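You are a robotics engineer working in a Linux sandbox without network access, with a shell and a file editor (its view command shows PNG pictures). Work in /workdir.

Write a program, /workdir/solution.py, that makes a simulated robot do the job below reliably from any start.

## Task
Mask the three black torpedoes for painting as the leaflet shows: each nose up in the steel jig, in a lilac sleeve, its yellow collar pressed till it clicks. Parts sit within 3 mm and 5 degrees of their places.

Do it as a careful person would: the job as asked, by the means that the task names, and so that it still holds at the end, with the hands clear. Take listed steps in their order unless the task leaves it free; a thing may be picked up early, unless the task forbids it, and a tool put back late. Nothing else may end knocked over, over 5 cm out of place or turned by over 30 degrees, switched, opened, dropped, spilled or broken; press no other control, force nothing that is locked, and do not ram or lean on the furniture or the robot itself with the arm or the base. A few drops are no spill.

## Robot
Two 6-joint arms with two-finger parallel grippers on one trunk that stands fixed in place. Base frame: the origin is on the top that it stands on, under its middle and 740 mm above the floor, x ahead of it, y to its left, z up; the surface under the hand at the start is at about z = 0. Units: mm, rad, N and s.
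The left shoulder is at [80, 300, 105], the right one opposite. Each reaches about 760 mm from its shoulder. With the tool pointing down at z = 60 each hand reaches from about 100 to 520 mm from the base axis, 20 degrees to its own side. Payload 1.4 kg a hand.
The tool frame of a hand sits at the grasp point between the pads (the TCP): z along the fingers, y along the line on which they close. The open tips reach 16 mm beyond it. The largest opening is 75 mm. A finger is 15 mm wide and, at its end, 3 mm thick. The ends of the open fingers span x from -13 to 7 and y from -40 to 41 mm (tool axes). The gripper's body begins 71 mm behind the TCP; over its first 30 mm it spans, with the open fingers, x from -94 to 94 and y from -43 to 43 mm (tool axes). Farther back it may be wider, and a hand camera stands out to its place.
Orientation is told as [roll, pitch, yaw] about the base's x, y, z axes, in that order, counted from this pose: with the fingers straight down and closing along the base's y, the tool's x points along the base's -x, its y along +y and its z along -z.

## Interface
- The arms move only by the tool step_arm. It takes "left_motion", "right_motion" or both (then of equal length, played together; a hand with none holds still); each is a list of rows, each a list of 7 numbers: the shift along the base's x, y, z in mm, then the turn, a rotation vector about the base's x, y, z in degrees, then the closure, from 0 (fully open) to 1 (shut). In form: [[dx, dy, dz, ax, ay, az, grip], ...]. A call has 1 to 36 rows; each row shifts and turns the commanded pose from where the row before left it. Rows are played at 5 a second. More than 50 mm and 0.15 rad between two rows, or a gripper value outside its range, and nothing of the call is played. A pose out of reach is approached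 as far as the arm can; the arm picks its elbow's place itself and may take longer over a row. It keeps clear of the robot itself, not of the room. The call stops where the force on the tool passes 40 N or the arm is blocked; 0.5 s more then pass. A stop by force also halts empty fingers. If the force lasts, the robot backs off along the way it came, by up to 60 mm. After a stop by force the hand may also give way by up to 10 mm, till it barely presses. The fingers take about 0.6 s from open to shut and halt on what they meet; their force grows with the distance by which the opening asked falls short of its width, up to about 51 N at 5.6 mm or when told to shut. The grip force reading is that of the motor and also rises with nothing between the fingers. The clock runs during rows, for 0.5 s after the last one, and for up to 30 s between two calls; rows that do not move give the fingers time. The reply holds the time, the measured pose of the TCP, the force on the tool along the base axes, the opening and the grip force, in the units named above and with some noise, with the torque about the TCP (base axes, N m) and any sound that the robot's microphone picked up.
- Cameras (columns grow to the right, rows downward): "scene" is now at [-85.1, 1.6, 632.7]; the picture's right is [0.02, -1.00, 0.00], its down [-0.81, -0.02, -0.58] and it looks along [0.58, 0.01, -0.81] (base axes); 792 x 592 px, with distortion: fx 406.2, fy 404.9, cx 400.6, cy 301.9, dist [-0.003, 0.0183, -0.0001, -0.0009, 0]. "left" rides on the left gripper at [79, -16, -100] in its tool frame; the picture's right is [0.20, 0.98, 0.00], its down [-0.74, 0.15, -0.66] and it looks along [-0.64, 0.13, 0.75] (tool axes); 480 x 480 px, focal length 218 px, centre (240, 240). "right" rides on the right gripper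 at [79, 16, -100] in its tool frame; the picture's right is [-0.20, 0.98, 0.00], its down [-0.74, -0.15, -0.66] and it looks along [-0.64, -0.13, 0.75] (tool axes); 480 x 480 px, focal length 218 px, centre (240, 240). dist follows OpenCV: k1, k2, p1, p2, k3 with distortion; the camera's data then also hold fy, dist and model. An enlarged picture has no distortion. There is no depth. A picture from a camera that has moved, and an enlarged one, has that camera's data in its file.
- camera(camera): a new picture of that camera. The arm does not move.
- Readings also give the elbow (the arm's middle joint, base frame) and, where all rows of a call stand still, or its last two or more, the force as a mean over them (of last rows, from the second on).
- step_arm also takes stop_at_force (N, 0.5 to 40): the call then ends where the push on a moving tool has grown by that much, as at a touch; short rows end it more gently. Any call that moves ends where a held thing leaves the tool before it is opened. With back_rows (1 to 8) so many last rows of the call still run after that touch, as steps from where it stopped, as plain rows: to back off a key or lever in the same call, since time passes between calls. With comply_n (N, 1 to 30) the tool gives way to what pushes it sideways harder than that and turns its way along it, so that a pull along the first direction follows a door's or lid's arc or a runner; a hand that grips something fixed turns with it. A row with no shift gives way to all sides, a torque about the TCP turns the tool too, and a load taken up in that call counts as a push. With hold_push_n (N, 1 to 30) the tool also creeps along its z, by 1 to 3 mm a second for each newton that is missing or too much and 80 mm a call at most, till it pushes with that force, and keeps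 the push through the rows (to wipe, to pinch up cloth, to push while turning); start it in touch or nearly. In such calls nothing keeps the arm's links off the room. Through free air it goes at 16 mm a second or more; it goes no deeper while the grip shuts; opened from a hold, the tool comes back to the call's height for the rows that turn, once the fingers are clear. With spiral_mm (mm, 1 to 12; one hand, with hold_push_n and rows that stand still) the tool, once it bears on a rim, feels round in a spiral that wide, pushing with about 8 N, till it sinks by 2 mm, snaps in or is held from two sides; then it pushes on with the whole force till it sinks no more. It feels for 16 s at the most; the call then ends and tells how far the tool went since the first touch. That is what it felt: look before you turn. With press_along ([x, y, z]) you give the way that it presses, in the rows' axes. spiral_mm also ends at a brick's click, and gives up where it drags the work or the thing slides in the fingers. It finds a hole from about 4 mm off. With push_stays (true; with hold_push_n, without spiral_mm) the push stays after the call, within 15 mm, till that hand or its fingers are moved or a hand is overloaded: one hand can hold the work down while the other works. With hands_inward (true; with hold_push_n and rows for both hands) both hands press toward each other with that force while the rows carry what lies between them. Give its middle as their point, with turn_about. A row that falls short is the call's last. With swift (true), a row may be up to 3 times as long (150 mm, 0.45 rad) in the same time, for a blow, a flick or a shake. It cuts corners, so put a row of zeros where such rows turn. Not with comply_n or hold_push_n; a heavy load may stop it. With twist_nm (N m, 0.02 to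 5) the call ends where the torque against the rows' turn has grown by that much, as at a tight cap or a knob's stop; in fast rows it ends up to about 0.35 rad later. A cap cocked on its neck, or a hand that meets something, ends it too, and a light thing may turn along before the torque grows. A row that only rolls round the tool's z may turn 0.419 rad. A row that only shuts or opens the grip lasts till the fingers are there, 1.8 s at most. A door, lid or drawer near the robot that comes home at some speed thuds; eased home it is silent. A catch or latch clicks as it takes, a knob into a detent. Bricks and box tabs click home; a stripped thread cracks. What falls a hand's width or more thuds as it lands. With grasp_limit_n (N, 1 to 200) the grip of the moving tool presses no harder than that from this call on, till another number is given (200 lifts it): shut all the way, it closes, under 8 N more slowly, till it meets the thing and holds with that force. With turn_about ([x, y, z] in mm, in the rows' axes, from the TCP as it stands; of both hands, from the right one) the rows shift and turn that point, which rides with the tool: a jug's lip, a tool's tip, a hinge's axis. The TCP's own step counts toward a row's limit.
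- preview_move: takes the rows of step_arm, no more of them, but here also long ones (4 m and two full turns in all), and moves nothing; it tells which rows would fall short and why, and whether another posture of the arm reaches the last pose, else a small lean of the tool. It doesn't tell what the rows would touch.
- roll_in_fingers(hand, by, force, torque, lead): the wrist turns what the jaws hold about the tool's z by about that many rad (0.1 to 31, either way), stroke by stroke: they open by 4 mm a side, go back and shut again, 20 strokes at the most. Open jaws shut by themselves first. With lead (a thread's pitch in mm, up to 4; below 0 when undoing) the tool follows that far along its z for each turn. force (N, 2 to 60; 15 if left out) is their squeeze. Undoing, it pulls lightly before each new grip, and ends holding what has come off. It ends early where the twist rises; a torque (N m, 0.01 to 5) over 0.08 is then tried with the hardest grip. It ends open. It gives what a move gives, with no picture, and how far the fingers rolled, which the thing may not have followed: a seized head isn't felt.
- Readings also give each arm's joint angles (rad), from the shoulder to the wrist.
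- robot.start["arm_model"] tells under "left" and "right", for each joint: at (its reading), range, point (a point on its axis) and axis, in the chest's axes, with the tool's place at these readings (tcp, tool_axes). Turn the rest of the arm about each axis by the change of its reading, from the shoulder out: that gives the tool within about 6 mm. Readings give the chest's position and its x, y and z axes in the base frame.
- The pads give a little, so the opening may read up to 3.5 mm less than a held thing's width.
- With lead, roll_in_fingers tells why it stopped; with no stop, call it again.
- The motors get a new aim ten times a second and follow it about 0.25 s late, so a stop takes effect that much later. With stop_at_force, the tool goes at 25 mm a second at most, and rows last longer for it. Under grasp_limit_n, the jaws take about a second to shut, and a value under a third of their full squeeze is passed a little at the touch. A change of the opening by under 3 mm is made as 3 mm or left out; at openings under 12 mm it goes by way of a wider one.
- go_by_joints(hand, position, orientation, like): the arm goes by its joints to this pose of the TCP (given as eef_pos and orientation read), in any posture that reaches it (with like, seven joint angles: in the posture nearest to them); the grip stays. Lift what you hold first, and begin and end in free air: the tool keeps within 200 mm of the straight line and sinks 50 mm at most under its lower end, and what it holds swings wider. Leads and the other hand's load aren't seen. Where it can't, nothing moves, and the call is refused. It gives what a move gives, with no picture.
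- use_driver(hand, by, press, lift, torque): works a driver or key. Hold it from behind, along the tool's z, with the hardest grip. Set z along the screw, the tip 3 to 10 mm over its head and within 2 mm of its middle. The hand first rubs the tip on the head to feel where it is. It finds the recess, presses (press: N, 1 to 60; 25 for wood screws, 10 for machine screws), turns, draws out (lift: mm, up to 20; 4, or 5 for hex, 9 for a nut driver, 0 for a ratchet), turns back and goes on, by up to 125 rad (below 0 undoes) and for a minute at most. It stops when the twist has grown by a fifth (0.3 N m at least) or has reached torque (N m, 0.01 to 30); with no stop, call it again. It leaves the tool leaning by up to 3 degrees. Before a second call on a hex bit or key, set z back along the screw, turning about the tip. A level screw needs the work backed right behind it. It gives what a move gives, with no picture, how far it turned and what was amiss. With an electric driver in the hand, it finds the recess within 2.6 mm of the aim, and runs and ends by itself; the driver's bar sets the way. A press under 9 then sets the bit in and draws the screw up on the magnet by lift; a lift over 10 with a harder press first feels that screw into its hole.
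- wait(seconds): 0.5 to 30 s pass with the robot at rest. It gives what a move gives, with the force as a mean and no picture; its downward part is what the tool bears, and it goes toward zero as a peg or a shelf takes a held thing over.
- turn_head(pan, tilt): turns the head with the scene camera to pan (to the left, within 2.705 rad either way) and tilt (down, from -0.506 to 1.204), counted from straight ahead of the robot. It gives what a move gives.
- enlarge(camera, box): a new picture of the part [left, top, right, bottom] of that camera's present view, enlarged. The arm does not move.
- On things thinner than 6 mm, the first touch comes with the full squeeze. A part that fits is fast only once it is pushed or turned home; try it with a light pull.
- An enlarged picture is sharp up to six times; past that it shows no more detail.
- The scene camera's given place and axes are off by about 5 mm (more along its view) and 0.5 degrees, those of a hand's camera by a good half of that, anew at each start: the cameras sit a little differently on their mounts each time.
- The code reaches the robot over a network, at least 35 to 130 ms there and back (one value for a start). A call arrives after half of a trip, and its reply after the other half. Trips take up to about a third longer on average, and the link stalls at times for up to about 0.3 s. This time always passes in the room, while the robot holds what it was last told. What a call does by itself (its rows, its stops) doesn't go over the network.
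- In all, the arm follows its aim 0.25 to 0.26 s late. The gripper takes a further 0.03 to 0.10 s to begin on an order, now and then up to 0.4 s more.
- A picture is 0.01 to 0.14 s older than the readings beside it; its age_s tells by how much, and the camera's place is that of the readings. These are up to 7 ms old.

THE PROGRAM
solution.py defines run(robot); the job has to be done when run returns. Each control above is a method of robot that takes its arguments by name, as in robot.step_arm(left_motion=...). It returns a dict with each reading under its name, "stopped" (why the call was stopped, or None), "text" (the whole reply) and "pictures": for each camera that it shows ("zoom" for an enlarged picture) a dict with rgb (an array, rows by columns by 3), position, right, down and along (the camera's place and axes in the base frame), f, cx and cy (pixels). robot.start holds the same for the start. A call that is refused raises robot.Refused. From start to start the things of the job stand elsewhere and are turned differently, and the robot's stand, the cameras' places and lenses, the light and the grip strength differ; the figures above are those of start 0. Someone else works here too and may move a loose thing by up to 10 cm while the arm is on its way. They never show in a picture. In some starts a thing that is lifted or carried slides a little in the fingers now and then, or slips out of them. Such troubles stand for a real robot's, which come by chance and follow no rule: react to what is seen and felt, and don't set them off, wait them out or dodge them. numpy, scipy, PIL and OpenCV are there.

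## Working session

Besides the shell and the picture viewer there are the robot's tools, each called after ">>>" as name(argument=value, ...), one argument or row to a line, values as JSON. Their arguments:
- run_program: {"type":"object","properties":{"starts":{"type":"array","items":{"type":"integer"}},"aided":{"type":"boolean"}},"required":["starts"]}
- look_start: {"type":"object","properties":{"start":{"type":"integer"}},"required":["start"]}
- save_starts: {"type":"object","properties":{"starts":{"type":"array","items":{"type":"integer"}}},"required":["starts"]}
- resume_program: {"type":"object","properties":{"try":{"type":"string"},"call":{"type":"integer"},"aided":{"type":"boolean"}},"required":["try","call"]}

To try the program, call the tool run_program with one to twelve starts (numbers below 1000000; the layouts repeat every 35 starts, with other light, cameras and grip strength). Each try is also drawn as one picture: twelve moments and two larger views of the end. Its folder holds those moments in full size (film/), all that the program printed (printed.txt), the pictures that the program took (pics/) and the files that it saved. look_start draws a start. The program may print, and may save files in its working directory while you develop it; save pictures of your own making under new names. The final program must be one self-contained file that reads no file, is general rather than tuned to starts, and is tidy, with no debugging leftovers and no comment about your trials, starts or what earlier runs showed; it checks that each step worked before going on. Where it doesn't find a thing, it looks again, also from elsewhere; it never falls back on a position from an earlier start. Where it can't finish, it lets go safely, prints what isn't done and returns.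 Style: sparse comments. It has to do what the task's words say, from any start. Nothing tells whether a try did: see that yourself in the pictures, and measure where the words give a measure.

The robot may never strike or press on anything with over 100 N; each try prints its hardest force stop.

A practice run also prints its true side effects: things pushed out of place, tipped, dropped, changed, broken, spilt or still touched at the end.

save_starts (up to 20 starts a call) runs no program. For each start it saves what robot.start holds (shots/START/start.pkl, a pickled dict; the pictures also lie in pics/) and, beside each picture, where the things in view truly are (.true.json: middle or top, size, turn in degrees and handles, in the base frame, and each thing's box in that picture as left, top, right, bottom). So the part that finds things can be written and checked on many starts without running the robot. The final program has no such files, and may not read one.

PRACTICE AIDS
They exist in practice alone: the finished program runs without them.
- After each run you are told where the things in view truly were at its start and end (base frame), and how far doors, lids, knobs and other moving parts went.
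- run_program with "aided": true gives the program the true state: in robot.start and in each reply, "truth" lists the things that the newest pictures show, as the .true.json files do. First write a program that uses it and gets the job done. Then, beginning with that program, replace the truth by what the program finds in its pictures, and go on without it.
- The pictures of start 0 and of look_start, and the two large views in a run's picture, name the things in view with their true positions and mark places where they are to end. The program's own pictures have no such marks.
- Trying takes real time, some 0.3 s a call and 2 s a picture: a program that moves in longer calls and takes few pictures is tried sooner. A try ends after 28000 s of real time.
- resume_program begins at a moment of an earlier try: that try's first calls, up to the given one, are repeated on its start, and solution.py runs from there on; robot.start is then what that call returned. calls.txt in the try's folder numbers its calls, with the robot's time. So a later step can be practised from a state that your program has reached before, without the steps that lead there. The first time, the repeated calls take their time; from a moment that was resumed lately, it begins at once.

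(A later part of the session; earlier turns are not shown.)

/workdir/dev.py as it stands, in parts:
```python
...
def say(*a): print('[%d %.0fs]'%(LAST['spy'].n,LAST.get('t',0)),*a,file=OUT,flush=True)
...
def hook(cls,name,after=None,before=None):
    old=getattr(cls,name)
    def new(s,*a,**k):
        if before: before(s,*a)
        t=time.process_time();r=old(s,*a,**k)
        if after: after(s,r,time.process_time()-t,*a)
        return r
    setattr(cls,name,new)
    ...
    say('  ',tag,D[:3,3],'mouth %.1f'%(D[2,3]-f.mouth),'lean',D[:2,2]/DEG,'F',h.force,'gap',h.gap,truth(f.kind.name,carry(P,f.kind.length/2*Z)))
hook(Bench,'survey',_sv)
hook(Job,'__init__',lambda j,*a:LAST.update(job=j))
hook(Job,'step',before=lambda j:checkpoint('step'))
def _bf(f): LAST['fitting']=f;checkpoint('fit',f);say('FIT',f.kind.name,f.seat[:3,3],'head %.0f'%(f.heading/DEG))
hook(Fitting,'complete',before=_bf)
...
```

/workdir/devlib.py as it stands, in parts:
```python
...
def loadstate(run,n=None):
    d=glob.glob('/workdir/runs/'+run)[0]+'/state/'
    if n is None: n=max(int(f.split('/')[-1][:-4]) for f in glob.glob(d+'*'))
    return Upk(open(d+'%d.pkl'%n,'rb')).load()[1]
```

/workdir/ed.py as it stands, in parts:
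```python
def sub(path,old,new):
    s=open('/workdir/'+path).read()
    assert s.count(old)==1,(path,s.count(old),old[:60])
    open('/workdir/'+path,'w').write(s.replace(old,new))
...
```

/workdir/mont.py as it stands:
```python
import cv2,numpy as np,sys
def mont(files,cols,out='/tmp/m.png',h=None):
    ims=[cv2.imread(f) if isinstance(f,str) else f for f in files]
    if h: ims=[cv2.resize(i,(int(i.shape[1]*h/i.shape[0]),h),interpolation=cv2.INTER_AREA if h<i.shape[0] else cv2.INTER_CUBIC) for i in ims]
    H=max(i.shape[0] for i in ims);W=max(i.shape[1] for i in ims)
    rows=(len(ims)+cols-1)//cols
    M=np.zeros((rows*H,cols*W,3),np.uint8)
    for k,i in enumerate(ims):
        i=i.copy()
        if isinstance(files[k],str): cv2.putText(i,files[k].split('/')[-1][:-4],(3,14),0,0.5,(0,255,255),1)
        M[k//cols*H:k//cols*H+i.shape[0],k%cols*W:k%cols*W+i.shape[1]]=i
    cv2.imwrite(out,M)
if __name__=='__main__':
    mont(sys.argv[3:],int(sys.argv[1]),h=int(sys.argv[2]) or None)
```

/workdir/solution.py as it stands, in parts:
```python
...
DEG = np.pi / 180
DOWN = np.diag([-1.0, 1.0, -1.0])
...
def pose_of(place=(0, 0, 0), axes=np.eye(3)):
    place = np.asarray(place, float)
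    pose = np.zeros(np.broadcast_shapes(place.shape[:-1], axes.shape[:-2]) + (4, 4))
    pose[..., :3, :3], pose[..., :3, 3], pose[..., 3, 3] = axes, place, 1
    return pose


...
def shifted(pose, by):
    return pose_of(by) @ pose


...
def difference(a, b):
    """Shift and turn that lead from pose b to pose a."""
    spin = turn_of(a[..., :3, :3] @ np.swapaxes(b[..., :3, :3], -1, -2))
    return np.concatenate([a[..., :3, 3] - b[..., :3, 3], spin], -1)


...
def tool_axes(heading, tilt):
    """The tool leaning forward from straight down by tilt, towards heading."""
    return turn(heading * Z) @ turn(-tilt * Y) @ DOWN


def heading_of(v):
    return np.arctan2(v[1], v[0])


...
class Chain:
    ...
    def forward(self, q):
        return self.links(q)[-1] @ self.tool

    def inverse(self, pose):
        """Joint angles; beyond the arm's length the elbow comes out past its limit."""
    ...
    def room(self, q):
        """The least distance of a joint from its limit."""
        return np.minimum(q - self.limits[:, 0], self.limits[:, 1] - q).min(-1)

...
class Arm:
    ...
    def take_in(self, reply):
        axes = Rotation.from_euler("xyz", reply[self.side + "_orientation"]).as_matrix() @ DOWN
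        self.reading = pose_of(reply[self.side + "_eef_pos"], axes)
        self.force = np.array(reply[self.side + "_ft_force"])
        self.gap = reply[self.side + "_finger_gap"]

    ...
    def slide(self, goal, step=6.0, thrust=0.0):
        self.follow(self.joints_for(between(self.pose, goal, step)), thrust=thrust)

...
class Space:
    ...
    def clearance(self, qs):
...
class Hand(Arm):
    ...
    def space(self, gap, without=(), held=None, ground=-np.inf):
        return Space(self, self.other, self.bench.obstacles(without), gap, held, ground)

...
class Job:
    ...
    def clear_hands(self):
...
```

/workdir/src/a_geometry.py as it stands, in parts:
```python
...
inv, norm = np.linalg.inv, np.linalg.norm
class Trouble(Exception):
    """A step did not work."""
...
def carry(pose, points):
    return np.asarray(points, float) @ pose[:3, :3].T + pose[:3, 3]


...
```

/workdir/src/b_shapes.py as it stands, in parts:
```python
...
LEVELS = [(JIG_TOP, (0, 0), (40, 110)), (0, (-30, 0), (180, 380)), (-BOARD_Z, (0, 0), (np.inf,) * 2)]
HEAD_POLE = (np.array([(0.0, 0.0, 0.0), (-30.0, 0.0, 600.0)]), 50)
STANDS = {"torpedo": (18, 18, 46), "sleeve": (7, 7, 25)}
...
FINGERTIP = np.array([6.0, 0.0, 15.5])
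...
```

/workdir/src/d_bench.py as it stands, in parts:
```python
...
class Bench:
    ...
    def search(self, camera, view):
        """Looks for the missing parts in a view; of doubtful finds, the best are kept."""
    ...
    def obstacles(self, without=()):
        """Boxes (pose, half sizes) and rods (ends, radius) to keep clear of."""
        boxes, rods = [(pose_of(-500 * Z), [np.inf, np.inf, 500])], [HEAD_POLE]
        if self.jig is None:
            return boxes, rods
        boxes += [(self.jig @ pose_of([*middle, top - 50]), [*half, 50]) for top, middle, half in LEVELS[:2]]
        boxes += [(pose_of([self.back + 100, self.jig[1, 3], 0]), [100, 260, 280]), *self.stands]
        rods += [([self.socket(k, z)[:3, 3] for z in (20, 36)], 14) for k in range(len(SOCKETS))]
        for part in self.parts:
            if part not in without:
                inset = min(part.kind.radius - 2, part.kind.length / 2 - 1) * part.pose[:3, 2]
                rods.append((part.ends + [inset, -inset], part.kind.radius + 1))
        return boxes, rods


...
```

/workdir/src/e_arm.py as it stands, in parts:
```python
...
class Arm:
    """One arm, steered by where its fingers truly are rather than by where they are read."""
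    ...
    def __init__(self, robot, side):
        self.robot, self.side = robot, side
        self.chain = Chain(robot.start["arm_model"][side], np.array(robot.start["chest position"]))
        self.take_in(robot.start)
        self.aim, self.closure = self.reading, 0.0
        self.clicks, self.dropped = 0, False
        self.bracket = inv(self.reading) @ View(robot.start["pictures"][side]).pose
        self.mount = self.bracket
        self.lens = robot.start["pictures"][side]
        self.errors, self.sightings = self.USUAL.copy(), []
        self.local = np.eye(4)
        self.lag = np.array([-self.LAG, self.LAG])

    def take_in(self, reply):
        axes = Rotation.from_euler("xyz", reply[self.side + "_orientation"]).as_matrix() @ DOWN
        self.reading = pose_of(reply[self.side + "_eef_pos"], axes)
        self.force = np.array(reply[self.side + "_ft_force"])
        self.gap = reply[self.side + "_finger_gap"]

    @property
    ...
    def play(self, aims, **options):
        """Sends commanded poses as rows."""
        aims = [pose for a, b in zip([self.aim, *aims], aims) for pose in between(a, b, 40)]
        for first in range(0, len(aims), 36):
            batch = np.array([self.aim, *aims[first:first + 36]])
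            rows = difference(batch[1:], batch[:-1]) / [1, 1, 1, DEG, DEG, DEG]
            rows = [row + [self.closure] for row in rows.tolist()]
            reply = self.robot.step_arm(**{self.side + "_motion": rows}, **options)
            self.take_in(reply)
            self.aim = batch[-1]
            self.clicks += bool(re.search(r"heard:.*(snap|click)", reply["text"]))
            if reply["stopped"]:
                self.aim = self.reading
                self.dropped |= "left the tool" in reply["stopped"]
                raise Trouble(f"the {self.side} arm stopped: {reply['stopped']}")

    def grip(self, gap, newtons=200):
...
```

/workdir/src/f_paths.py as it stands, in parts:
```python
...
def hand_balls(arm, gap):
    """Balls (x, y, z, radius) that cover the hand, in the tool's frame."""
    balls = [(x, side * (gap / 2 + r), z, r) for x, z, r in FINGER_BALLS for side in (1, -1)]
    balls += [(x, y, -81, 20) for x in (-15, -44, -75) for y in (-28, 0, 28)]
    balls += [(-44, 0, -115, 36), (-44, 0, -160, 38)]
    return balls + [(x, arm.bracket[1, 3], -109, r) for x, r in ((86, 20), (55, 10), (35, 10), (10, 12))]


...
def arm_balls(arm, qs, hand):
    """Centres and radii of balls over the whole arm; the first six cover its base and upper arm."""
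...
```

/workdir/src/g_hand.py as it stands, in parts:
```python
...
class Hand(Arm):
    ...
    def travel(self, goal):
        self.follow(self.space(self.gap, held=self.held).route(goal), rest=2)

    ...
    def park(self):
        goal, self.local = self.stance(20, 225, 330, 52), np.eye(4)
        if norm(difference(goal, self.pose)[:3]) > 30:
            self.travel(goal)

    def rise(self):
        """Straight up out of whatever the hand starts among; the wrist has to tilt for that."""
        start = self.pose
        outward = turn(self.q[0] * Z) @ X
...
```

View /tmp/m.png

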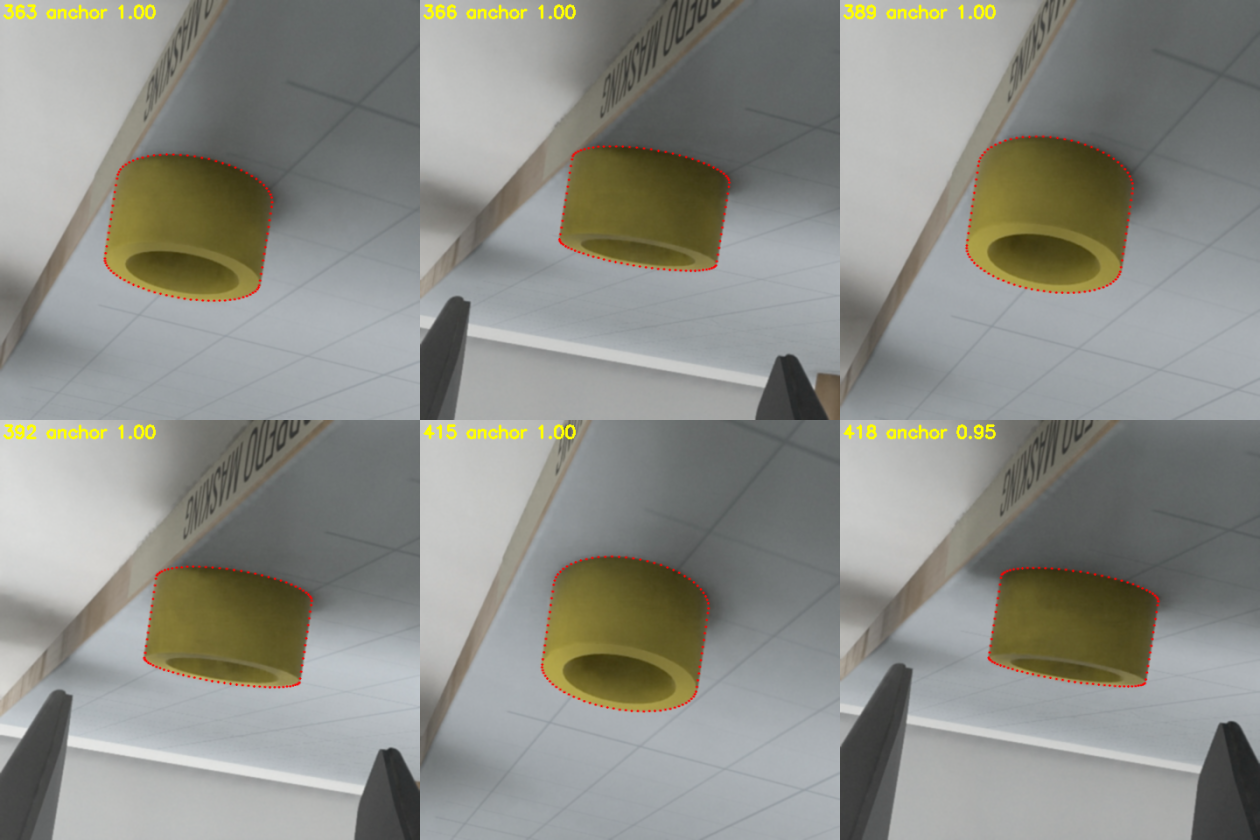

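```bash
cd /workdir && cat devlib.py | head -40; python3 - <<'E'
from devlib import *
import pickle
np.set_printoptions(precision=2,suppress=True,linewidth=170)
for d,rng in (('runs/022_start80',list(range(362,376))+list(range(388,401))+list(range(414,430))),(glob.glob('runs/017_start45')[0] if glob.glob('runs/017_start45') else glob.glob('runs/*_start45')[0],range(374,392))):
    M=pickle.load(open(d+'/moves.pkl','rb'));print(d)
    for m in M:
        if m['n'] in rng:
            print(m['n'],m['side'],'tip',carry(m['pose'],FINGERTIP).round(1),'q',m['q'],'lead',((m['qa']-m['q'])*1000).round(0),'F',m['F'],m['gap'],m.get('who',''))
E
```

```text
import pickle,json,glob
exec(''.join(open(f).read() for f in sorted(glob.glob('/workdir/src/*.py'))))
from mont import mont
np.set_printoptions(precision=2,suppress=True,linewidth=170)
def loadpic(path):
    p=json.load(open(path+'.json'));p['rgb']=cv2.imread(path+'.png')[:,:,::-1].copy();return p
def draw(view,items,gamma=0.75):
    im=(255*(view.rgb[:,:,::-1]/255).clip(0,1)**gamma).astype('u1').copy()
    for k,(shape,pose) in enumerate(items):
        P,n,c,_=outline(view,shape,pose)
        for u in view.pixel(P): cv2.circle(im,tuple(np.round(u*4).astype(int)),3,[(0,0,255),(0,255,0),(255,100,0),(0,255,255)][k%4],-1,cv2.LINE_AA,2)
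    return im
DD=np.array([1,1,1,DEG,DEG,DEG])
def lastrun(n=1): return sorted(glob.glob('/workdir/runs/*'))[-n]
def loadlog(d=None): return pickle.load(open((d or lastrun())+'/log.pkl','rb'))
def viewof(e):
    v=View(dict(e['pic'],rgb=cv2.imdecode(e['png'],1)));v.pose=e['pose'].copy();return v
def shapeof(f): return [Piece(p[0].astype(float),*p[1:]) for p in f['shape']]
Refused=KeyError
class Upk(pickle.Unpickler):
    def persistent_load(s,n): return None if n=='spy' else globals()[n]
def loadstate(run,n=None):
    d=glob.glob('/workdir/runs/'+run)[0]+'/state/'
    if n is None: n=max(int(f.split('/')[-1][:-4]) for f in glob.glob(d+'*'))
    return Upk(open(d+'%d.pkl'%n,'rb')).load()[1]
runs/022_start80
362 left tip [ 142.1 -194.7   61.5] q [-1.44  0.27  0.38 -0.03  0.06 -0.1 ] lead [ -4.  19.  18. -27.   4.  -8.] F [0.8 0.7 2. ] 44.9 travel/pick
364 left tip [ 142.6 -195.    57.9] q [-1.45  0.27  0.38 -0.03  0.06 -0.1 ] lead [ -7. -13. -12.  -3.  11. -13.] F [-0.9  0.5 -1.2] 44.9 slide/new
365 left tip [ 142.3 -198.7   33.3] q [-1.45  0.32  0.41 -0.12  0.06 -0.1 ] lead [ -4.  61.  19. -67.   7. -10.] F [-0.5  0.   3.3] 44.9 slide/new
367 left tip [ 144.2 -199.5   32.4] q [-1.45  0.33  0.41 -0.12  0.07 -0.1 ] lead [ -2.  59.   6. -45.   5. -15.] F [-0.3  1.6  0.8] 44.9 
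368 left tip [ 144.  -199.5   31.2] q [-1.45  0.33  0.41 -0.12  0.07 -0.11] lead [ -1.  57.   3. -59. -17.  -9.] F [0.4 3.9 1.1] 44.9 
369 left tip [ 145.9 -196.7   24.5] q [-1.45  0.34  0.42 -0.13  0.06 -0.1 ] lead [  2.  60.  20. -80. -18.   9.] F [-1.1 -0.7  3.3] 44.9 slide/new
370 left tip [ 145.4 -197.    24.2] q [-1.45  0.34  0.42 -0.13  0.06 -0.1 ] lead [  2.  60.   8. -68. -26.  12.] F [-0.5  1.4  2.7] 44.9 
371 left tip [ 144.1 -197.9   23.9] q [-1.45  0.34  0.42 -0.14  0.06 -0.1 ] lead [  2.  60.   4. -69. -25.   6.] F [-0.2  1.3  1.9] 44.9 
372 left tip [ 143.8 -198.    23.9] q [-1.45  0.34  0.42 -0.14  0.06 -0.1 ] lead [  1.  61.   2. -73. -22.   3.] F [0.1 2.2 1.4] 44.9 
373 left tip [ 143.8 -198.1   23.9] q [-1.45  0.34  0.42 -0.14  0.06 -0.1 ] lead [  1.  63.   2. -76. -25.   2.] F [0.8 2.8 1.6] 44.9 
374 left tip [ 143.8 -200.1   24.4] q [-1.45  0.34  0.42 -0.15  0.06 -0.1 ] lead [  1.  61.   0. -63. -24.   3.] F [-0.4  1.3  0.8] 0.0 
375 left tip [ 143.8 -194.8   28.1] q [-1.45  0.32  0.42 -0.12  0.06 -0.1 ] lead [  0.  19.   2. -37.  -4.  -0.] F [ 0.1 -1.6 -2.9] 0.0 
388 left tip [ 141.8 -189.9   72.2] q [-1.45  0.24  0.36  0.04  0.07 -0.1 ] lead [ -1.  54.  31. -86. -10.  -7.] F [-0.3 -0.6  1.8] 44.9 travel/pick
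390 left tip [ 144.  -188.9   70.2] q [-1.45  0.24  0.36  0.04  0.07 -0.1 ] lead [  6.  53.  24. -78. -32. -11.] F [-0.6  0.5  2.2] 44.9 slide/new
391 left tip [ 144.6 -197.5   29.6] q [-1.45  0.33  0.41 -0.11  0.07 -0.1 ] lead [  6.  58.  23. -85. -31.  -9.] F [-0.4  0.4  2.5] 44.9 slide/new
393 left tip [ 143.5 -198.4   28.8] q [-1.45  0.33  0.41 -0.11  0.06 -0.11] lead [  3.  59.   7. -60. -22.  -7.] F [-1.3  3.4  1. ] 44.9 
394 left tip [ 143.  -198.4   27.6] q [-1.45  0.33  0.41 -0.11  0.06 -0.11] lead [  3.  57.   4. -73. -25.  12.] F [-0.1  4.3 -0.3] 44.9 
395 left tip [ 143.3 -197.8   23.1] q [-1.45  0.34  0.42 -0.14  0.06 -0.1 ] lead [  7.  63.  17. -79. -25.   8.] F [0.7 0.4 2.7] 44.9 slide/new
396 left tip [ 142.8 -197.9   22.7] q [-1.45  0.34  0.43 -0.14  0.06 -0.11] lead [  4.  62.   7. -75. -22.  -9.] F [-0.2  1.6  2.2] 44.9 
397 left tip [ 142.4 -197.6   19.6] q [-1.45  0.35  0.43 -0.14  0.06 -0.11] lead [  3.  58.   3. -78. -16. -10.] F [-0.1  1.9  1.2] 44.9 
398 left tip [ 141.8 -198.7   20.3] q [-1.45  0.35  0.42 -0.15  0.06 -0.11] lead [  4.  57.   4. -82. -14.  12.] F [1.1 1.9 0.3] 44.9 
399 left tip [ 145.9 -198.2   20.4] q [-1.45  0.35  0.42 -0.15  0.08 -0.11] lead [  1.  61.   3. -81.  -7. -13.] F [0.1 2.5 1.8] 44.9 
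400 left tip [ 146.4 -200.    21.6] q [-1.45  0.35  0.42 -0.16  0.09 -0.11] lead [  1.  61.   2. -71.  -9.  -8.] F [0.4 2.3 0.8] 0.0 
414 left tip [ 149.  -201.5   68.5] q [-1.43  0.28  0.31  0.04  0.07 -0.1 ] lead [ -3.  45.   7. -85. -11.  -8.] F [-0.5  4.3 -0.1] 44.9 travel/pick
416 left tip [ 147.8 -200.6   66.4] q [-1.44  0.28  0.31  0.03  0.06 -0.1 ] lead [ -5.  47.  26. -72. -24. -11.] F [ 0.3 -0.4  1.5] 44.9 slide/new
417 left tip [ 150.7 -206.4   25.4] q [-1.44  0.37  0.37 -0.11  0.06 -0.1 ] lead [  4.  58.  15. -72. -25.  -9.] F [0.2 0.  2. ] 44.9 slide/new
419 left tip [ 149.5 -207.9   24.5] q [-1.44  0.37  0.37 -0.11  0.06 -0.11] lead [  2.  55.   5. -56. -19. -13.] F [-0.6  2.5  1. ] 44.9 
420 left tip [ 149.3 -207.8   24.7] q [-1.43  0.37  0.37 -0.12  0.06 -0.11] lead [  0.  57.   1. -68. -20.  -8.] F [ 0.6  4.  -0.1] 44.9 
421 left tip [ 150.4 -208.6   22. ] q [-1.43  0.38  0.37 -0.13  0.06 -0.1 ] lead [  6.  58.  23. -82. -28.  13.] F [-1.1 -0.2  2.7] 44.9 slide/new
422 left tip [ 149.9 -208.7   21.2] q [-1.43  0.38  0.37 -0.13  0.06 -0.1 ] lead [  4.  58.  12. -73. -26.   6.] F [-0.1  1.6  2. ] 44.9 
423 left tip [ 149.3 -208.5   19.5] q [-1.43  0.38  0.38 -0.13  0.05 -0.1 ] lead [  2.  58.   4. -71. -25.   4.] F [-0.7  1.2  1.9] 44.9 
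424 left tip [ 149.1 -208.3   18.4] q [-1.43  0.39  0.37 -0.13  0.05 -0.1 ] lead [  2.  58.   3. -75. -26.   1.] F [-0.9  1.9  0.6] 44.9 
425 left tip [ 149.5 -208.3   18.4] q [-1.43  0.39  0.37 -0.13  0.05 -0.11] lead [ -0.  61.   1. -77. -17. -12.] F [0.  2.3 1.1] 44.9 
426 left tip [ 149.2 -208.4   16.6] q [-1.43  0.39  0.37 -0.13  0.05 -0.11] lead [ -0.  57.   2. -76. -17.  -9.] F [-1.   2.5  0.5] 17.8 
427 left tip [ 150.3 -207.4   60.6] q [-1.43  0.32  0.28  0.04  0.05 -0.1 ] lead [  3.   5.   5. -45. -22.   6.] F [ 0.3  0.5 -2.4] 17.8 slide/new
428 left tip [240.6  76.5  75.5] q [-1.16 -0.57  0.96  0.37  0.51 -0.53] lead [ -8.   7.  63. -63.  17. -13.] F [ 0.6 -2.9  1. ] 17.8 travel/put_down
runs/017_start45
374 left tip [327.3 -93.2 211.8] q [-0.9   0.32 -0.44  0.97 -0.29  0.28] lead [  6.  -7.  -8.  -0. -14.  14.] F [ 2.2 -1.3  0.6] 45.1 
375 left tip [ 147.1 -193.1   59.6] q [-1.31  0.58 -0.27  0.79 -0.45  0.71] lead [ 5. 22. -1. -6. -7.  8.] F [-0.3 -1.8  1.4] 45.1 travel/pick
377 left tip [ 148.1 -194.3   63.7] q [-1.32  0.59 -0.31  0.81 -0.45  0.7 ] lead [ -7.  21. -17.  11.  14. -16.] F [-2.5  5.5 -1.3] 45.1 slide/new
378 left tip [ 143.9 -200.    21.6] q [-1.33  0.63 -0.21  0.66 -0.45  0.69] lead [ -8.  23.  12. -19.  15. -13.] F [0.8 0.7 1.7] 45.1 slide/new
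380 left tip [ 143.7 -200.7   19.7] q [-1.34  0.63 -0.21  0.66 -0.44  0.69] lead [-6. 23.  0. -5. 10. -6.] F [0.7 2.3 1. ] 45.1 
381 left tip [ 143.5 -200.6   15. ] q [-1.34  0.63 -0.18  0.64 -0.44  0.68] lead [ -7.  21.  12. -17.  13. -15.] F [ 0.5 -0.3  2.4] 45.1 slide/new
382 left tip [ 143.8 -199.6   10.7] q [-1.34  0.63 -0.17  0.62 -0.44  0.67] lead [ -5.  10.  11. -16.  11. -13.] F [ 0.9 -2.1  2.3] 45.1 
383 left tip [ 143.7 -200.8   11.3] q [-1.34  0.63 -0.17  0.61 -0.44  0.67] lead [ -2.   5. -22.  -3. -12.  -5.] F [-1.   3.1 -0.7] 45.1 
384 left tip [ 143.9 -200.7   11.5] q [-1.34  0.63 -0.17  0.61 -0.44  0.67] lead [ -1.   3. -24.  18.  -6.  -3.] F [-1.9  2.8 -1.2] 45.1 
385 left tip [ 143.4 -200.7   11.6] q [-1.34  0.63 -0.17  0.62 -0.44  0.66] lead [  0.   1. -11. -22. -14.  -7.] F [-1.2  4.1 -1.8] 45.1 
386 left tip [ 144.  -204.    13.2] q [-1.34  0.63 -0.17  0.6  -0.44  0.66] lead [ -1.   2. -11.  -8. -10.  -7.] F [-0.7  2.4 -0.6] 18.0 
387 left tip [ 144.2 -200.7   47.7] q [-1.34  0.62 -0.31  0.78 -0.44  0.68] lead [ -8. -24. -17.  15.  11.   9.] F [-0.1 -0.5 -2.4] 18.0 slide/new
388 left tip [242.6  13.3  59.7] q [-1.05 -0.19  0.68  0.39  0.03 -0.07] lead [  2. -12.  12. -20.  14. -14.] F [ 0.9 -3.6  1.3] 18.0 travel/put_down
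389 left tip [240.5  13.6  23. ] q [-1.05 -0.13  0.79  0.24  0.03 -0.08] lead [ -3.  18.  14. -29.  11. -11.] F [0.5 0.8 2.8] 18.0 slide/new
390 left tip [242.7  14.3  14. ] q [-1.05 -0.12  0.82  0.19  0.04 -0.08] lead [  3.  17.   8. -19.   9.  -9.] F [ 0.1 -0.1  2. ] 18.0 slide/new
391 left tip [242.7  14.   14.4] q [-1.05 -0.12  0.82  0.19  0.03 -0.08] lead [-1. -0.  2. -1.  4. -3.] F [-0.2 -1.7  0.4] 18.0 
```

```bash
cd /workdir && grep -H "meet the robot" runs/0*/dev.txt | cut -c1-230 | head -40; grep -c "out of reach" runs/0{14,17,22}*/dev.txt | grep -v ":0"
```

```text
runs/022_start80/dev.txt:[365 480s]    !! None ["left hand out of reach, approached as far as the arm can: row 5 (row 5: the arm would meet the robot's body; short by 7.0 mm and 0.0 rad)"]
runs/022_start80/dev.txt:[368 482s]    !! None ["left hand out of reach, approached as far as the arm can: row 1 (row 1: the arm would meet the robot's body; short by 3.0 mm and 0.017 rad)"]
runs/022_start80/dev.txt:2
```

```bash
cd /workdir
cat > x2.py <<'E'

def run(robot):
    job=Job(robot);job.clear_hands();rng=np.random.default_rng(1);out=[]
    for h in job.hands:
        s=np.sign(h.chain.base[1]);n=0
        while n<130:
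            p=np.array([rng.uniform(60,330),rng.uniform(-330,480)*s,rng.uniform(20,260)])
            hd=heading_of(p-h.chain.base)+rng.uniform(-1.2,1.2)
            q=h.chain.inverse(pose_of(p,tool_axes(hd,rng.uniform(-10,65)*DEG)))
            if h.chain.room(q)<0.06: continue
            qs=np.linspace(h.chain.inverse(h.aim),q,37);P=h.chain.forward(qs)
            c=h.space(45).clearance(qs).min()
            if c>45: continue
            n+=1
            rows=(difference(P[1:],P[:-1])/[1,1,1,DEG,DEG,DEG]).tolist()
            r=robot.preview_move(**{h.side+'_motion':[x+[0.4] for x in rows]})
            out.append((h.side,qs,r['text']))
    import pickle
    pickle.dump((out,robot.start['arm_model'],[h.q for h in job.hands]),open('prev.pkl','wb'))
    for o in out[:5]: print(o[2][:400])
    h=job.hands[0]
    def lead(): print('lead',((h.chain.inverse(h.aim)-h.q)*1000).round())
    for k in range(2):
        lead()
        r=robot.step_arm(left_motion=[[0,0,12,0,2,0,0]]+[[0]*7]*2);h.take_in(r);lead()
        r=robot.go_by_joints(hand='left',position=h.aim[:3,3].tolist(),orientation=Rotation.from_matrix(h.aim[:3,:3]@DOWN).as_euler('xyz').tolist(),**({'like':r['left_joint angles']} if k else {}))
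        print(r['text'][:300]);h.take_in(r);lead()
        p=h.pose
        for d in (30,0,-30,0): h.slide(shifted(p,d*Z));lead()
E
cat src/*.py x2.py > solution.py && python3 -m py_compile solution.py
```

```text
(no output)
```

>>> run_program(
  starts=[80],
  aided=true,
)

```text
start 80: the program ran to its end; ended at 45 s after 276 calls; force stops 0; side effects: none; picture: runs/023_start80/film.png
truly, at the start (base frame, mm): primed torpedo middle [357.0, 30.0, 94.0], turned -90.0 degrees; lilac masking sleeve middle [387.0, -349.0, 59.0], turned -89.0 degrees; primed torpedo middle [322.0, 85.0, 94.0], turned -90.0 degrees; lilac masking sleeve middle [352.0, -405.0, 59.0], turned -90.0 degrees; primed torpedo middle [287.0, 140.0, 94.0], turned -90.0 degrees; lilac masking sleeve middle [317.0, -460.0, 59.0], turned -90.0 degrees; yellow masking collar middle [212.0, -441.0, 16.0], turned 64.0 degrees; yellow masking collar middle [138.0, -195.0, 16.0], turned -43.0 degrees; yellow masking collar middle [179.0, -123.0, 16.0], turned -92.0 degrees; blue tray middle [197.0, 585.0, 13.0], turned -90.0 degrees; spray jig middle [337.0, -160.0, 33.0], turned -90.0 degrees; masking board middle [307.0, -160.0, 28.0], turned -90.0 degrees
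truly, at the end (base frame, mm): primed torpedo middle [357.0, 30.0, 94.0], turned -90.0 degrees; lilac masking sleeve middle [387.0, -349.0, 59.0], turned -89.0 degrees; primed torpedo middle [322.0, 85.0, 94.0], turned -90.0 degrees; lilac masking sleeve middle [352.0, -405.0, 59.0], turned -90.0 degrees; primed torpedo middle [287.0, 140.0, 94.0], turned -90.0 degrees; lilac masking sleeve middle [317.0, -460.0, 59.0], turned -90.0 degrees; yellow masking collar middle [212.0, -441.0, 16.0], turned 64.0 degrees; yellow masking collar middle [138.0, -195.0, 16.0], turned -43.0 degrees; yellow masking collar middle [179.0, -123.0, 16.0], turned -92.0 degrees; blue tray middle [197.0, 585.0, 13.0], turned -90.0 degrees; spray jig middle [337.0, -160.0, 33.0], turned -90.0 degrees; masking board middle [307.0, -160.0, 28.0], turned -90.0 degrees
every row is in reach
every row is in reach
every row is in reach
every row is in reach
every row is in reach
lead [10. -2. 10. 17.  2.  9.]
lead [ 13. -59.  98. -62. -11.   9.]
time_s: 28.3
left_eef_pos: [263.3, 377.2, 327.3]
left_orientation: [0.021, -0.888, 0.344]
left_ft_force: [0.8, -0.2, 2.0]
left_ft_torque: [-0.08, 0.06, 0.04]
left_finger_gap: 75.0
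left_grip_force: 0.1
left_joint angles: [-0.349, -0.543, 0.0, 1.548, 1.246, 1.588, -0.003]
left_elbow: [-49.1, 260.2, 33
lead [  6.  -4.  13. -33.  -7.   7.]
lead [  4.   5. -13.  16.  -3.   7.]
lead [ -6.  -7.  11. -22.   9.   6.]
lead [ -0.  -5.  12. -22.   2.  -9.]
lead [  5.   7. -21.  22. -12.   0.]
lead [  5.   7. -21.  22. -12.   0.]
lead [ 16. -62. 101. -65. -20.   2.]
time_s: 37.4
left_eef_pos: [258.8, 375.8, 326.2]
left_orientation: [0.024, -0.854, 0.344]
left_ft_force: [0.1, -0.2, 3.4]
left_ft_torque: [0.0, 0.06, -0.01]
left_finger_gap: 75.0
left_grip_force: 0.0
left_joint angles: [-0.346, -0.524, 0.0, 1.518, 1.293, 1.593, -0.002]
left_elbow: [-45.0, 261.9, 334
lead [  9.  -3.  12. -30. -15.   0.]
lead [  6.  10. -19.  23. -10.   1.]
lead [  9.  -6.  10. -19. -15.  14.]
lead [  3.  -6.  14. -22.  -8.   8.]
lead [ -3.   5. -16.  18.   7.  -5.]
```

```bash
cd /workdir && cat > /tmp/pv.py <<'E'
import sys;sys.path.insert(0,'/workdir')
from devlib import *
out,model,qq=pickle.load(open('/workdir/runs/023_start80/prev.pkl','rb'))
job=loadstate('022_start80')
H={h.side:h for h in job.hands}
for h in job.hands: h.errors=np.zeros(13);h.local=np.eye(4)
def gaps(h,qs):
    c,r=arm_balls(h,qs,hand_balls(h,45))
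    (a,b),rad=HEAD_POLE
    m=c[:,6:];share=np.clip((m-a)@(b-a)/np.sum((b-a)**2),0,1)
    pole=norm(m-a-share[...,None]*(b-a),axis=-1)-rad-r[6:]
    own=norm(c[:,12:,None]-c[:,None,:6],axis=-1)-r[:6]-r[12:,None]
    o=arm_balls(h.other,np.array(qq[1 if h.side=='left' else 0])[None],hand_balls(h.other,75)[::3])
    oth=(norm(m[:,:,None]-o[0],axis=-1)-o[1]).min(-1)-r[6:]
    return pole,own.min((1,2)),oth.min(1),m
ok=[];bad=[]
for side,qs,text in out:
    pole,own,oth,m=gaps(H[side],qs)
    if 'every row' in text: ok.append((pole.min(),own.min(),oth.min()));continue
    k=int(re.search(r'rows? (\d+)',text).group(1))
    if k>1: ok.append((pole[:k].min(),own[:k].min(),oth[:k].min()))
    print(side,k,'pole %.0f'%pole[k].min(),pole[k].argmin(),m[k,pole[k].argmin()].round(),'own %.0f other %.0f'%(own[k],oth[k]),qs[k],re.search(r'\(row \d+: ([^;]*)',text).group(1) if re.search(r'\(row \d+: ([^;]*)',text) else text[:150])
ok=np.array(ok);print(len(ok),np.sort(ok,0)[:15].round().T)
print(gaps(H['left'],np.array([[-1.45,.35,.42,-.13,.06,-.1],[-1.34,.63,-.17,.6,-.44,.66]]))[0].min(1),gaps(H['left'],np.array([[-1.45,.35,.42,-.13,.06,-.1],[-1.34,.63,-.17,.6,-.44,.66]]))[1:3])
E
python3 /tmp/pv.py | cut -c1-210
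```

```text
left 26 pole 54 0 [-63. 138. 321.] own -10 other 308 [ 0.92 -0.93  0.74  1.35 -0.04  0.2 ] the arm would meet the robot's body
left 35 pole 10 1 [ 83.  19. 336.] own 220 other -6 [-1.49  0.82 -0.67  0.81  0.45 -0.56] the arm would meet the other arm
left 35 pole -22 47 [43. -8. 84.] own 215 other 125 [-1.45  0.19  0.42  0.39  0.4  -0.55] the arm would meet the robot's body
left 32 pole 24 5 [ 71.  79. 226.] own 17 other 283 [-1.52 -0.43  0.87  1.08  0.04  0.63] the arm would meet the robot's body
left 33 pole 106 35 [ 93. 133. 182.] own -10 other 372 [-0.88 -0.79  0.9   1.08 -0.31  0.7 ] the arm would meet the robot's body
left 28 pole 217 31 [177. 209. 194.] own -7 other 453 [-0.31 -0.85  0.79  1.06 -0.2   0.37] the arm would meet the robot's body
left 35 pole 93 0 [ 12. 183. 372.] own 15 other 358 [ 1.18 -0.66  0.92  1.1   0.13 -0.57] the arm would meet the robot's body
left 27 pole 166 1 [-112.  238.  283.] own -18 other 406 [ 0.34 -1.17  0.87  1.07  0.29 -0.27] the arm would meet the robot's body
left 27 pole 130 0 [-84. 212. 349.] own -11 other 378 [ 0.55 -0.8   0.81  0.95 -0.09  0.17] the arm would meet the robot's body
left 30 pole 202 42 [188. 186. 217.] own -7 other 435 [-0.46 -0.75  0.78  1.14 -0.1   0.32] the arm would meet the robot's body
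left 27 pole 218 3 [ 69. 297. 353.] own -12 other 477 [-0.32 -0.81  0.78  1.16 -0.01  0.03] the arm would meet the robot's body
left 34 pole -21 47 [ 35. -29.  88.] own 204 other 135 [-1.5   0.16  0.37  0.78  0.81 -1.21] the arm would meet the robot's body
left 36 pole 75 5 [104. 116. 248.] own -0 other 326 [-1.33 -0.59  0.85  1.26  0.06 -0.88] the arm would meet the robot's body
left 24 pole 55 0 [-42. 145. 332.] own -15 other 315 [ 0.99 -0.89  0.86  0.96 -0.44  0.57] the arm would meet the robot's body
left 34 pole -63 47 [ -6.   7. 163.] own 194 other 150 [-1.58  0.02  0.24  1.04  0.65 -1.16] the arm would meet the robot's body
left 33 pole -13 35 [ 37.  22. 101.] own 74 other 189 [-1.5   0.03  0.56  1.01  0.08  0.59] the arm would meet the robot's body
left 35 pole 15 1 [ 88.  25. 335.] own 232 other -14 [-1.47  0.74 -0.38  0.59  0.21 -0.29] the arm would meet the other arm
left 31 pole 161 29 [163. 146. 130.] own -14 other 365 [-0.78 -0.65  0.93  0.69 -0.06  0.1 ] the arm would meet the robot's body
left 33 pole 109 0 [-49. 199. 353.] own -13 other 366 [ 0.75 -0.77  1.02  0.64  0.1  -0.13] the arm would meet the robot's body
left 27 pole 151 0 [-107.  225.  342.] own -4 other 393 [ 0.42 -0.84  0.71  1.36 -0.    0.03] the arm would meet the robot's body
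left 30 pole -9 0 [ -1.  82. 289.] own -14 other 264 [ 1.3  -1.07  0.83  0.96 -0.09  0.09] the arm would meet the robot's body
left 26 pole 152 5 [101. 212. 316.] own -9 other 407 [-1.14 -1.13  0.88  1.15  0.23 -0.32] the arm would meet the robot's body
left 31 pole 190 29 [156. 193. 157.] own -2 other 424 [-0.59 -0.64  0.77  1.1   0.01 -0.02] the arm would meet the robot's body
left 36 pole 45 34 [ 21. 102. 159.] own 21 other 305 [-1.48 -0.56  0.84  1.19 -0.3   1.24] the arm would meet the robot's body
left 28 pole 203 2 [-43. 294. 330.] own -0 other 459 [ 0.06 -1.03  0.78  1.3  -0.52  0.75] the arm would meet the robot's body
left 35 pole 13 4 [ 94.  17. 202.] own 228 other 62 [-1.45  0.26  0.65 -0.39 -0.12  0.07] the arm would meet the robot's body
left 34 pole 103 0 [-95. 178. 311.] own -6 other 349 [ 0.67 -0.99  1.03  1.18  0.59 -1.02] the arm would meet the robot's body
left 23 pole 81 0 [-113.  142.  276.] own -18 other 323 [ 0.74 -1.13  0.87  0.83 -0.23  0.14] the arm would meet the robot's body
right 35 pole 44 1 [114. -37. 338.] own 237 other 2 [ 1.37  0.68 -0.24  0.48  0.28 -0.36] the arm would meet the robot's body
right 36 pole -5 2 [ 65.  28. 344.] own 207 other 5 [ 1.55  0.75 -0.63  1.01 -0.44  0.74] the arm would meet the other arm
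right 31 pole 159 0 [ -39. -250.  387.] own -9 other 418 [-0.46 -0.57  0.75  1.17  0.01 -0.09] the arm would meet the robot's body
right 35 pole 156 0 [  -7. -248.  397.] own -5 other 419 [-0.66 -0.48  0.76  1.11  0.03 -0.19] the arm would meet the robot's body
right 35 pole 27 2 [102.  11. 319.] own 247 other -4 [ 1.44  0.64 -0.2   0.19 -0.18  0.13] the arm would meet the other arm
right 36 pole 142 0 [  44. -226.  390.] own 31 other 407 [-1.35 -0.49  1.    0.92 -0.4   1.22] the arm would meet the robot's body
right 30 pole 59 0 [ -55. -146.  317.] own -11 other 318 [-0.93 -0.96  1.03  0.58  0.46 -0.32] the arm would meet the robot's body
right 31 pole 135 5 [  88. -201.  262.] own -11 other 403 [ 1.29 -1.13  1.02  1.27 -0.53  0.9 ] the arm would meet the robot's body
right 36 pole -32 46 [ 45. -13. 192.] own 165 other 151 [ 1.63 -0.04  0.77  0.08 -0.38  0.37] the arm would meet the robot's body
right 27 pole 186 47 [ 117. -225.  125.] own -4 other 458 [ 0.13 -0.92  0.92  1.39 -0.66  1.26] the arm would meet the robot's body
right 36 pole 118 34 [  92. -148.  146.] own -4 other 362 [ 1.03 -0.56  0.82  1.32 -0.   -0.61] the arm would meet the robot's body
right 29 pole 164 34 [ 152. -156.  217.] own -15 other 407 [ 0.36 -0.86  0.9   1.01  0.61 -0.8 ] the arm would meet the robot's body
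right 36 pole 49 2 [126. -24. 269.] own 251 other 13 [ 1.34  0.56  0.34 -0.38  0.45 -0.25] the arm would meet the robot's body
right 32 pole 96 8 [  77. -123.  159.] own -19 other 364 [ 0.88 -1.04  0.84  0.97  0.58 -0.48] the arm would meet the robot's body
right 35 pole 120 0 [  -6. -212.  383.] own -1 other 384 [-0.92 -0.59  0.85  1.25  0.02 -0.73] the arm would meet the robot's body
right 36 pole 147 47 [  93. -192.  160.] own -1 other 424 [ 0.21 -0.65  0.9   1.2  -0.13  0.82] the arm would meet the robot's body
right 28 pole 22 0 [  32. -103.  322.] own -16 other 289 [-1.43 -0.93  0.83  1.3   0.7  -1.01] the arm would meet the robot's body
right 34 pole 9 1 [ 80. -26. 342.] own 212 other 12 [ 1.5   0.76 -0.55  0.94 -0.44  0.8 ] the arm would meet the other arm
right 36 pole 8 30 [67.  1. 85.] own 126 other 187 [ 1.28 -0.09  1.15 -0.49  0.5  -0.3 ] the arm would meet the robot's body
right 35 pole -13 44 [ 49.   7. 153.] own 94 other 196 [ 1.4  -0.16  0.83  0.3   0.34 -0.46] the arm would meet the robot's body
right 35 pole -46 47 [-11. -24. 201.] own 201 other 159 [ 1.67 -0.08  0.18  1.01 -0.78  0.96] the arm would meet the robot's body
right 27 pole 151 0 [ -98. -229.  341.] own -14 other 396 [-0.42 -0.84  0.89  0.77  0.02 -0.02] the arm would meet the robot's body
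right 33 pole 148 0 [  43. -231.  399.] own -2 other 413 [-1.32 -0.45  0.84  1.07  0.01 -0.45] the arm would meet the robot's body
right 34 pole 30 1 [102. -31. 339.] own 245 other -17 [ 1.42  0.72 -0.36  0.27  0.01 -0.  ] the arm would meet the other arm
right 36 pole 61 0 [  12. -151.  341.] own 10 other 329 [-1.26 -0.83  1.13  0.75  0.98 -0.97] the arm would meet the robot's body
right 28 pole 15 0 [ -47. -102.  292.] own -18 other 281 [-1.07 -1.06  0.82  1.02  0.68 -0.53] the arm would meet the robot's body
right 31 pole 174 1 [ -88. -256.  322.] own -13 other 415 [-0.29 -0.99  0.77  1.3   0.2  -0.41] the arm would meet the robot's body
right 36 pole 1 1 [ 73. -24. 341.] own 156 other 1 [ 1.52  0.78 -0.59  1.13 -0.01  0.05] the arm would meet the robot's body
right 34 pole -13 5 [ 62. -21. 253.] own 99 other 206 [ 1.57 -0.27  0.86  0.29 -0.29  0.35] the arm would meet the robot's body
right 35 pole 45 35 [ 69. -75. 118.] own 14 other 303 [ 1.39 -0.51  0.98  0.9   0.21 -0.86] the arm would meet the robot's body
right 36 pole -24 34 [ 29.  -4. 168.] own 91 other 218 [ 1.35 -0.3   0.93  0.22  0.51 -0.51] the arm would meet the robot's body
right 33 pole 123 0 [ -46. -213.  373.] own -6 other 380 [-0.69 -0.66  0.75  1.41 -0.   -0.33] the arm would meet the robot's body
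right 36 pole 184 34 [ 162. -172.  243.] own -17 other 427 [ 0.2  -0.92  0.84  1.07  0.64 -0.73] the arm would meet the robot's body
260 [[-78. -51. -45. -40. -40. -39. -37. -31. -28. -25. -20. -19. -17. -17. -17.]
 [-13. -13. -12. -12. -11. -11. -11. -10.  -9.  -9.  -9.  -9.  -9.  -8.  -8.]
 [ 12.  13.  14.  16.  21.  23.  24.  25.  26.  27.  30.  30.  31.  33.  42.]]
[17.12 52.83] (array([245.04, 231.08]), array([44.38, 30.5 ]))
```

```bash
cd /workdir && grep -H "out of reach" runs/0*/dev.txt runs/0*/printed.txt | cut -c1-260 | head -20; cat ed.py
```

```text
runs/022_start80/dev.txt:[365 480s]    !! None ["left hand out of reach, approached as far as the arm can: row 5 (row 5: the arm would meet the robot's body; short by 7.0 mm and 0.0 rad)"]
runs/022_start80/dev.txt:[368 482s]    !! None ["left hand out of reach, approached as far as the arm can: row 1 (row 1: the arm would meet the robot's body; short by 3.0 mm and 0.017 rad)"]
runs/003_start0/printed.txt:right hand out of reach, approached as far as the arm can: row 2 (row 2: joint 4 at its end (1 is at the shoulder); short by 6.0 mm and 0.0 rad)
runs/003_start0/printed.txt:head pan, tilt: [0.023, 0.948] ['stopped', 'text', 'time_s', 'left_eef_pos', 'left_orientation', 'left_ft_force', 'left_ft_torque', 'left_finger_gap', 'left_grip_force', 'left_joint angles', 'left_elbow', 'right_eef_pos', 'right_ori
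def sub(path,old,new):
    s=open('/workdir/'+path).read()
    assert s.count(old)==1,(path,s.count(old),old[:60])
    open('/workdir/'+path,'w').write(s.replace(old,new))
def span(path,start,end,new):
    s=open('/workdir/'+path).read()
    assert s.count(start)==1,(path,s.count(start),start)
    a=s.index(start);b=s.index(end,a+1) if end else len(s)
    open('/workdir/'+path,'w').write(s[:a]+new+s[b:])
```

```bash
cd /workdir && python3 - <<'E'
from ed import *
sub('src/b_shapes.py','HEAD_POLE = (np.array([(0.0, 0.0, 0.0), (-30.0, 0.0, 600.0)]), 50)','TRUNK = (np.array([(0.0, 0.0, 0.0), (-30.0, 0.0, 600.0)]), 76)')
sub('src/d_bench.py','[HEAD_POLE]','[TRUNK]')
sub('src/e_arm.py','''        self.aim, self.closure = self.reading, 0.0
        self.clicks, self.dropped = 0, False
''','''        self.aim, self.closure = self.reading, 0.0
        self.clicks, self.dropped, self.astray = 0, False, False
''')
sub('src/e_arm.py','''        self.force = np.array(reply[self.side + "_ft_force"])
        self.gap = reply[self.side + "_finger_gap"]
''','''        self.angles, self.gap = reply[self.side + "_joint angles"], reply[self.side + "_finger_gap"]
''')
sub('src/e_arm.py','''                raise Trouble(f"the {self.side} arm stopped: {reply['stopped']}")
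''','''                raise Trouble(f"the {self.side} arm {reply['stopped']}")
            if "out of reach" in reply["text"]:
                self.aim, self.astray = self.reading, True
                raise Trouble(f"the {self.side} arm fell short")

    def restate_aim(self):
        """Rows count from the commanded pose, which is unknown once one of them has fallen short."""
        orientation = Rotation.from_matrix(self.aim[:3, :3] @ DOWN).as_euler("xyz")
        self.astray = False
        self.take_in(self.robot.go_by_joints(hand=self.side, position=self.aim[:3, 3].tolist(),
                                             orientation=orientation.tolist(), like=self.angles))
''')
sub('src/g_hand.py','''            self.travel(goal)

    def rise(self):''','''            self.travel(goal)
        if self.astray:
            self.restate_aim()

    def rise(self):''')
sub('dev.py','''hook(Bench,'survey',_sv)''','''hook(Bench,'survey',_sv)
hook(Arm,'take_in',lambda h,r,t,reply:setattr(h,'force',np.array(reply[h.side+'_ft_force'])))
hook(Arm,'restate_aim',lambda h,r,t:say('RESTATED lead',(h.chain.inverse(h.aim)-h.q)*1000))
Arm.astray=False''')
E
grep -n "\.force" src/*.py; grep -h "stopped" runs/0*/dev.txt | grep TROUBLE | sed 's/.*TROUBLE//; s/[0-9.]\+/N/g' | sort | uniq -c | sort -rn | head
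cat > x1.py <<'E'
RESUME='/workdir/runs/022_start80/state/%d.pkl'%max(n for n in [int(f[:-4]) for f in os.listdir('/workdir/runs/022_start80/state')] if n<355)
TRUNK=(TRUNK[0],50)
E
ls runs/022_start80/state | sort -n | tr '\n' ' '; ./build.sh x1.py
```

```text
      5  the right arm stopped: stopped in row N (right hand): the force on the tool passed its limit at N N (the readings are from after the stop); the commanded pose is now the measured one
      3  the right arm stopped: stopped in row N (right hand): the held thing left the tool; the commanded pose is now the measured one
      2  the left arm stopped: stopped in row N (left hand): the held thing left the tool; the commanded pose is now the measured one
0.pkl 45.pkl 62.pkl 81.pkl 97.pkl 114.pkl 131.pkl 150.pkl 166.pkl 183.pkl 199.pkl 217.pkl 233.pkl 255.pkl 269.pkl 291.pkl 311.pkl 326.pkl 347.pkl 374.pkl 400.pkl 427.pkl 429.pkl 454.pkl 469.pkl 490.pkl 
```

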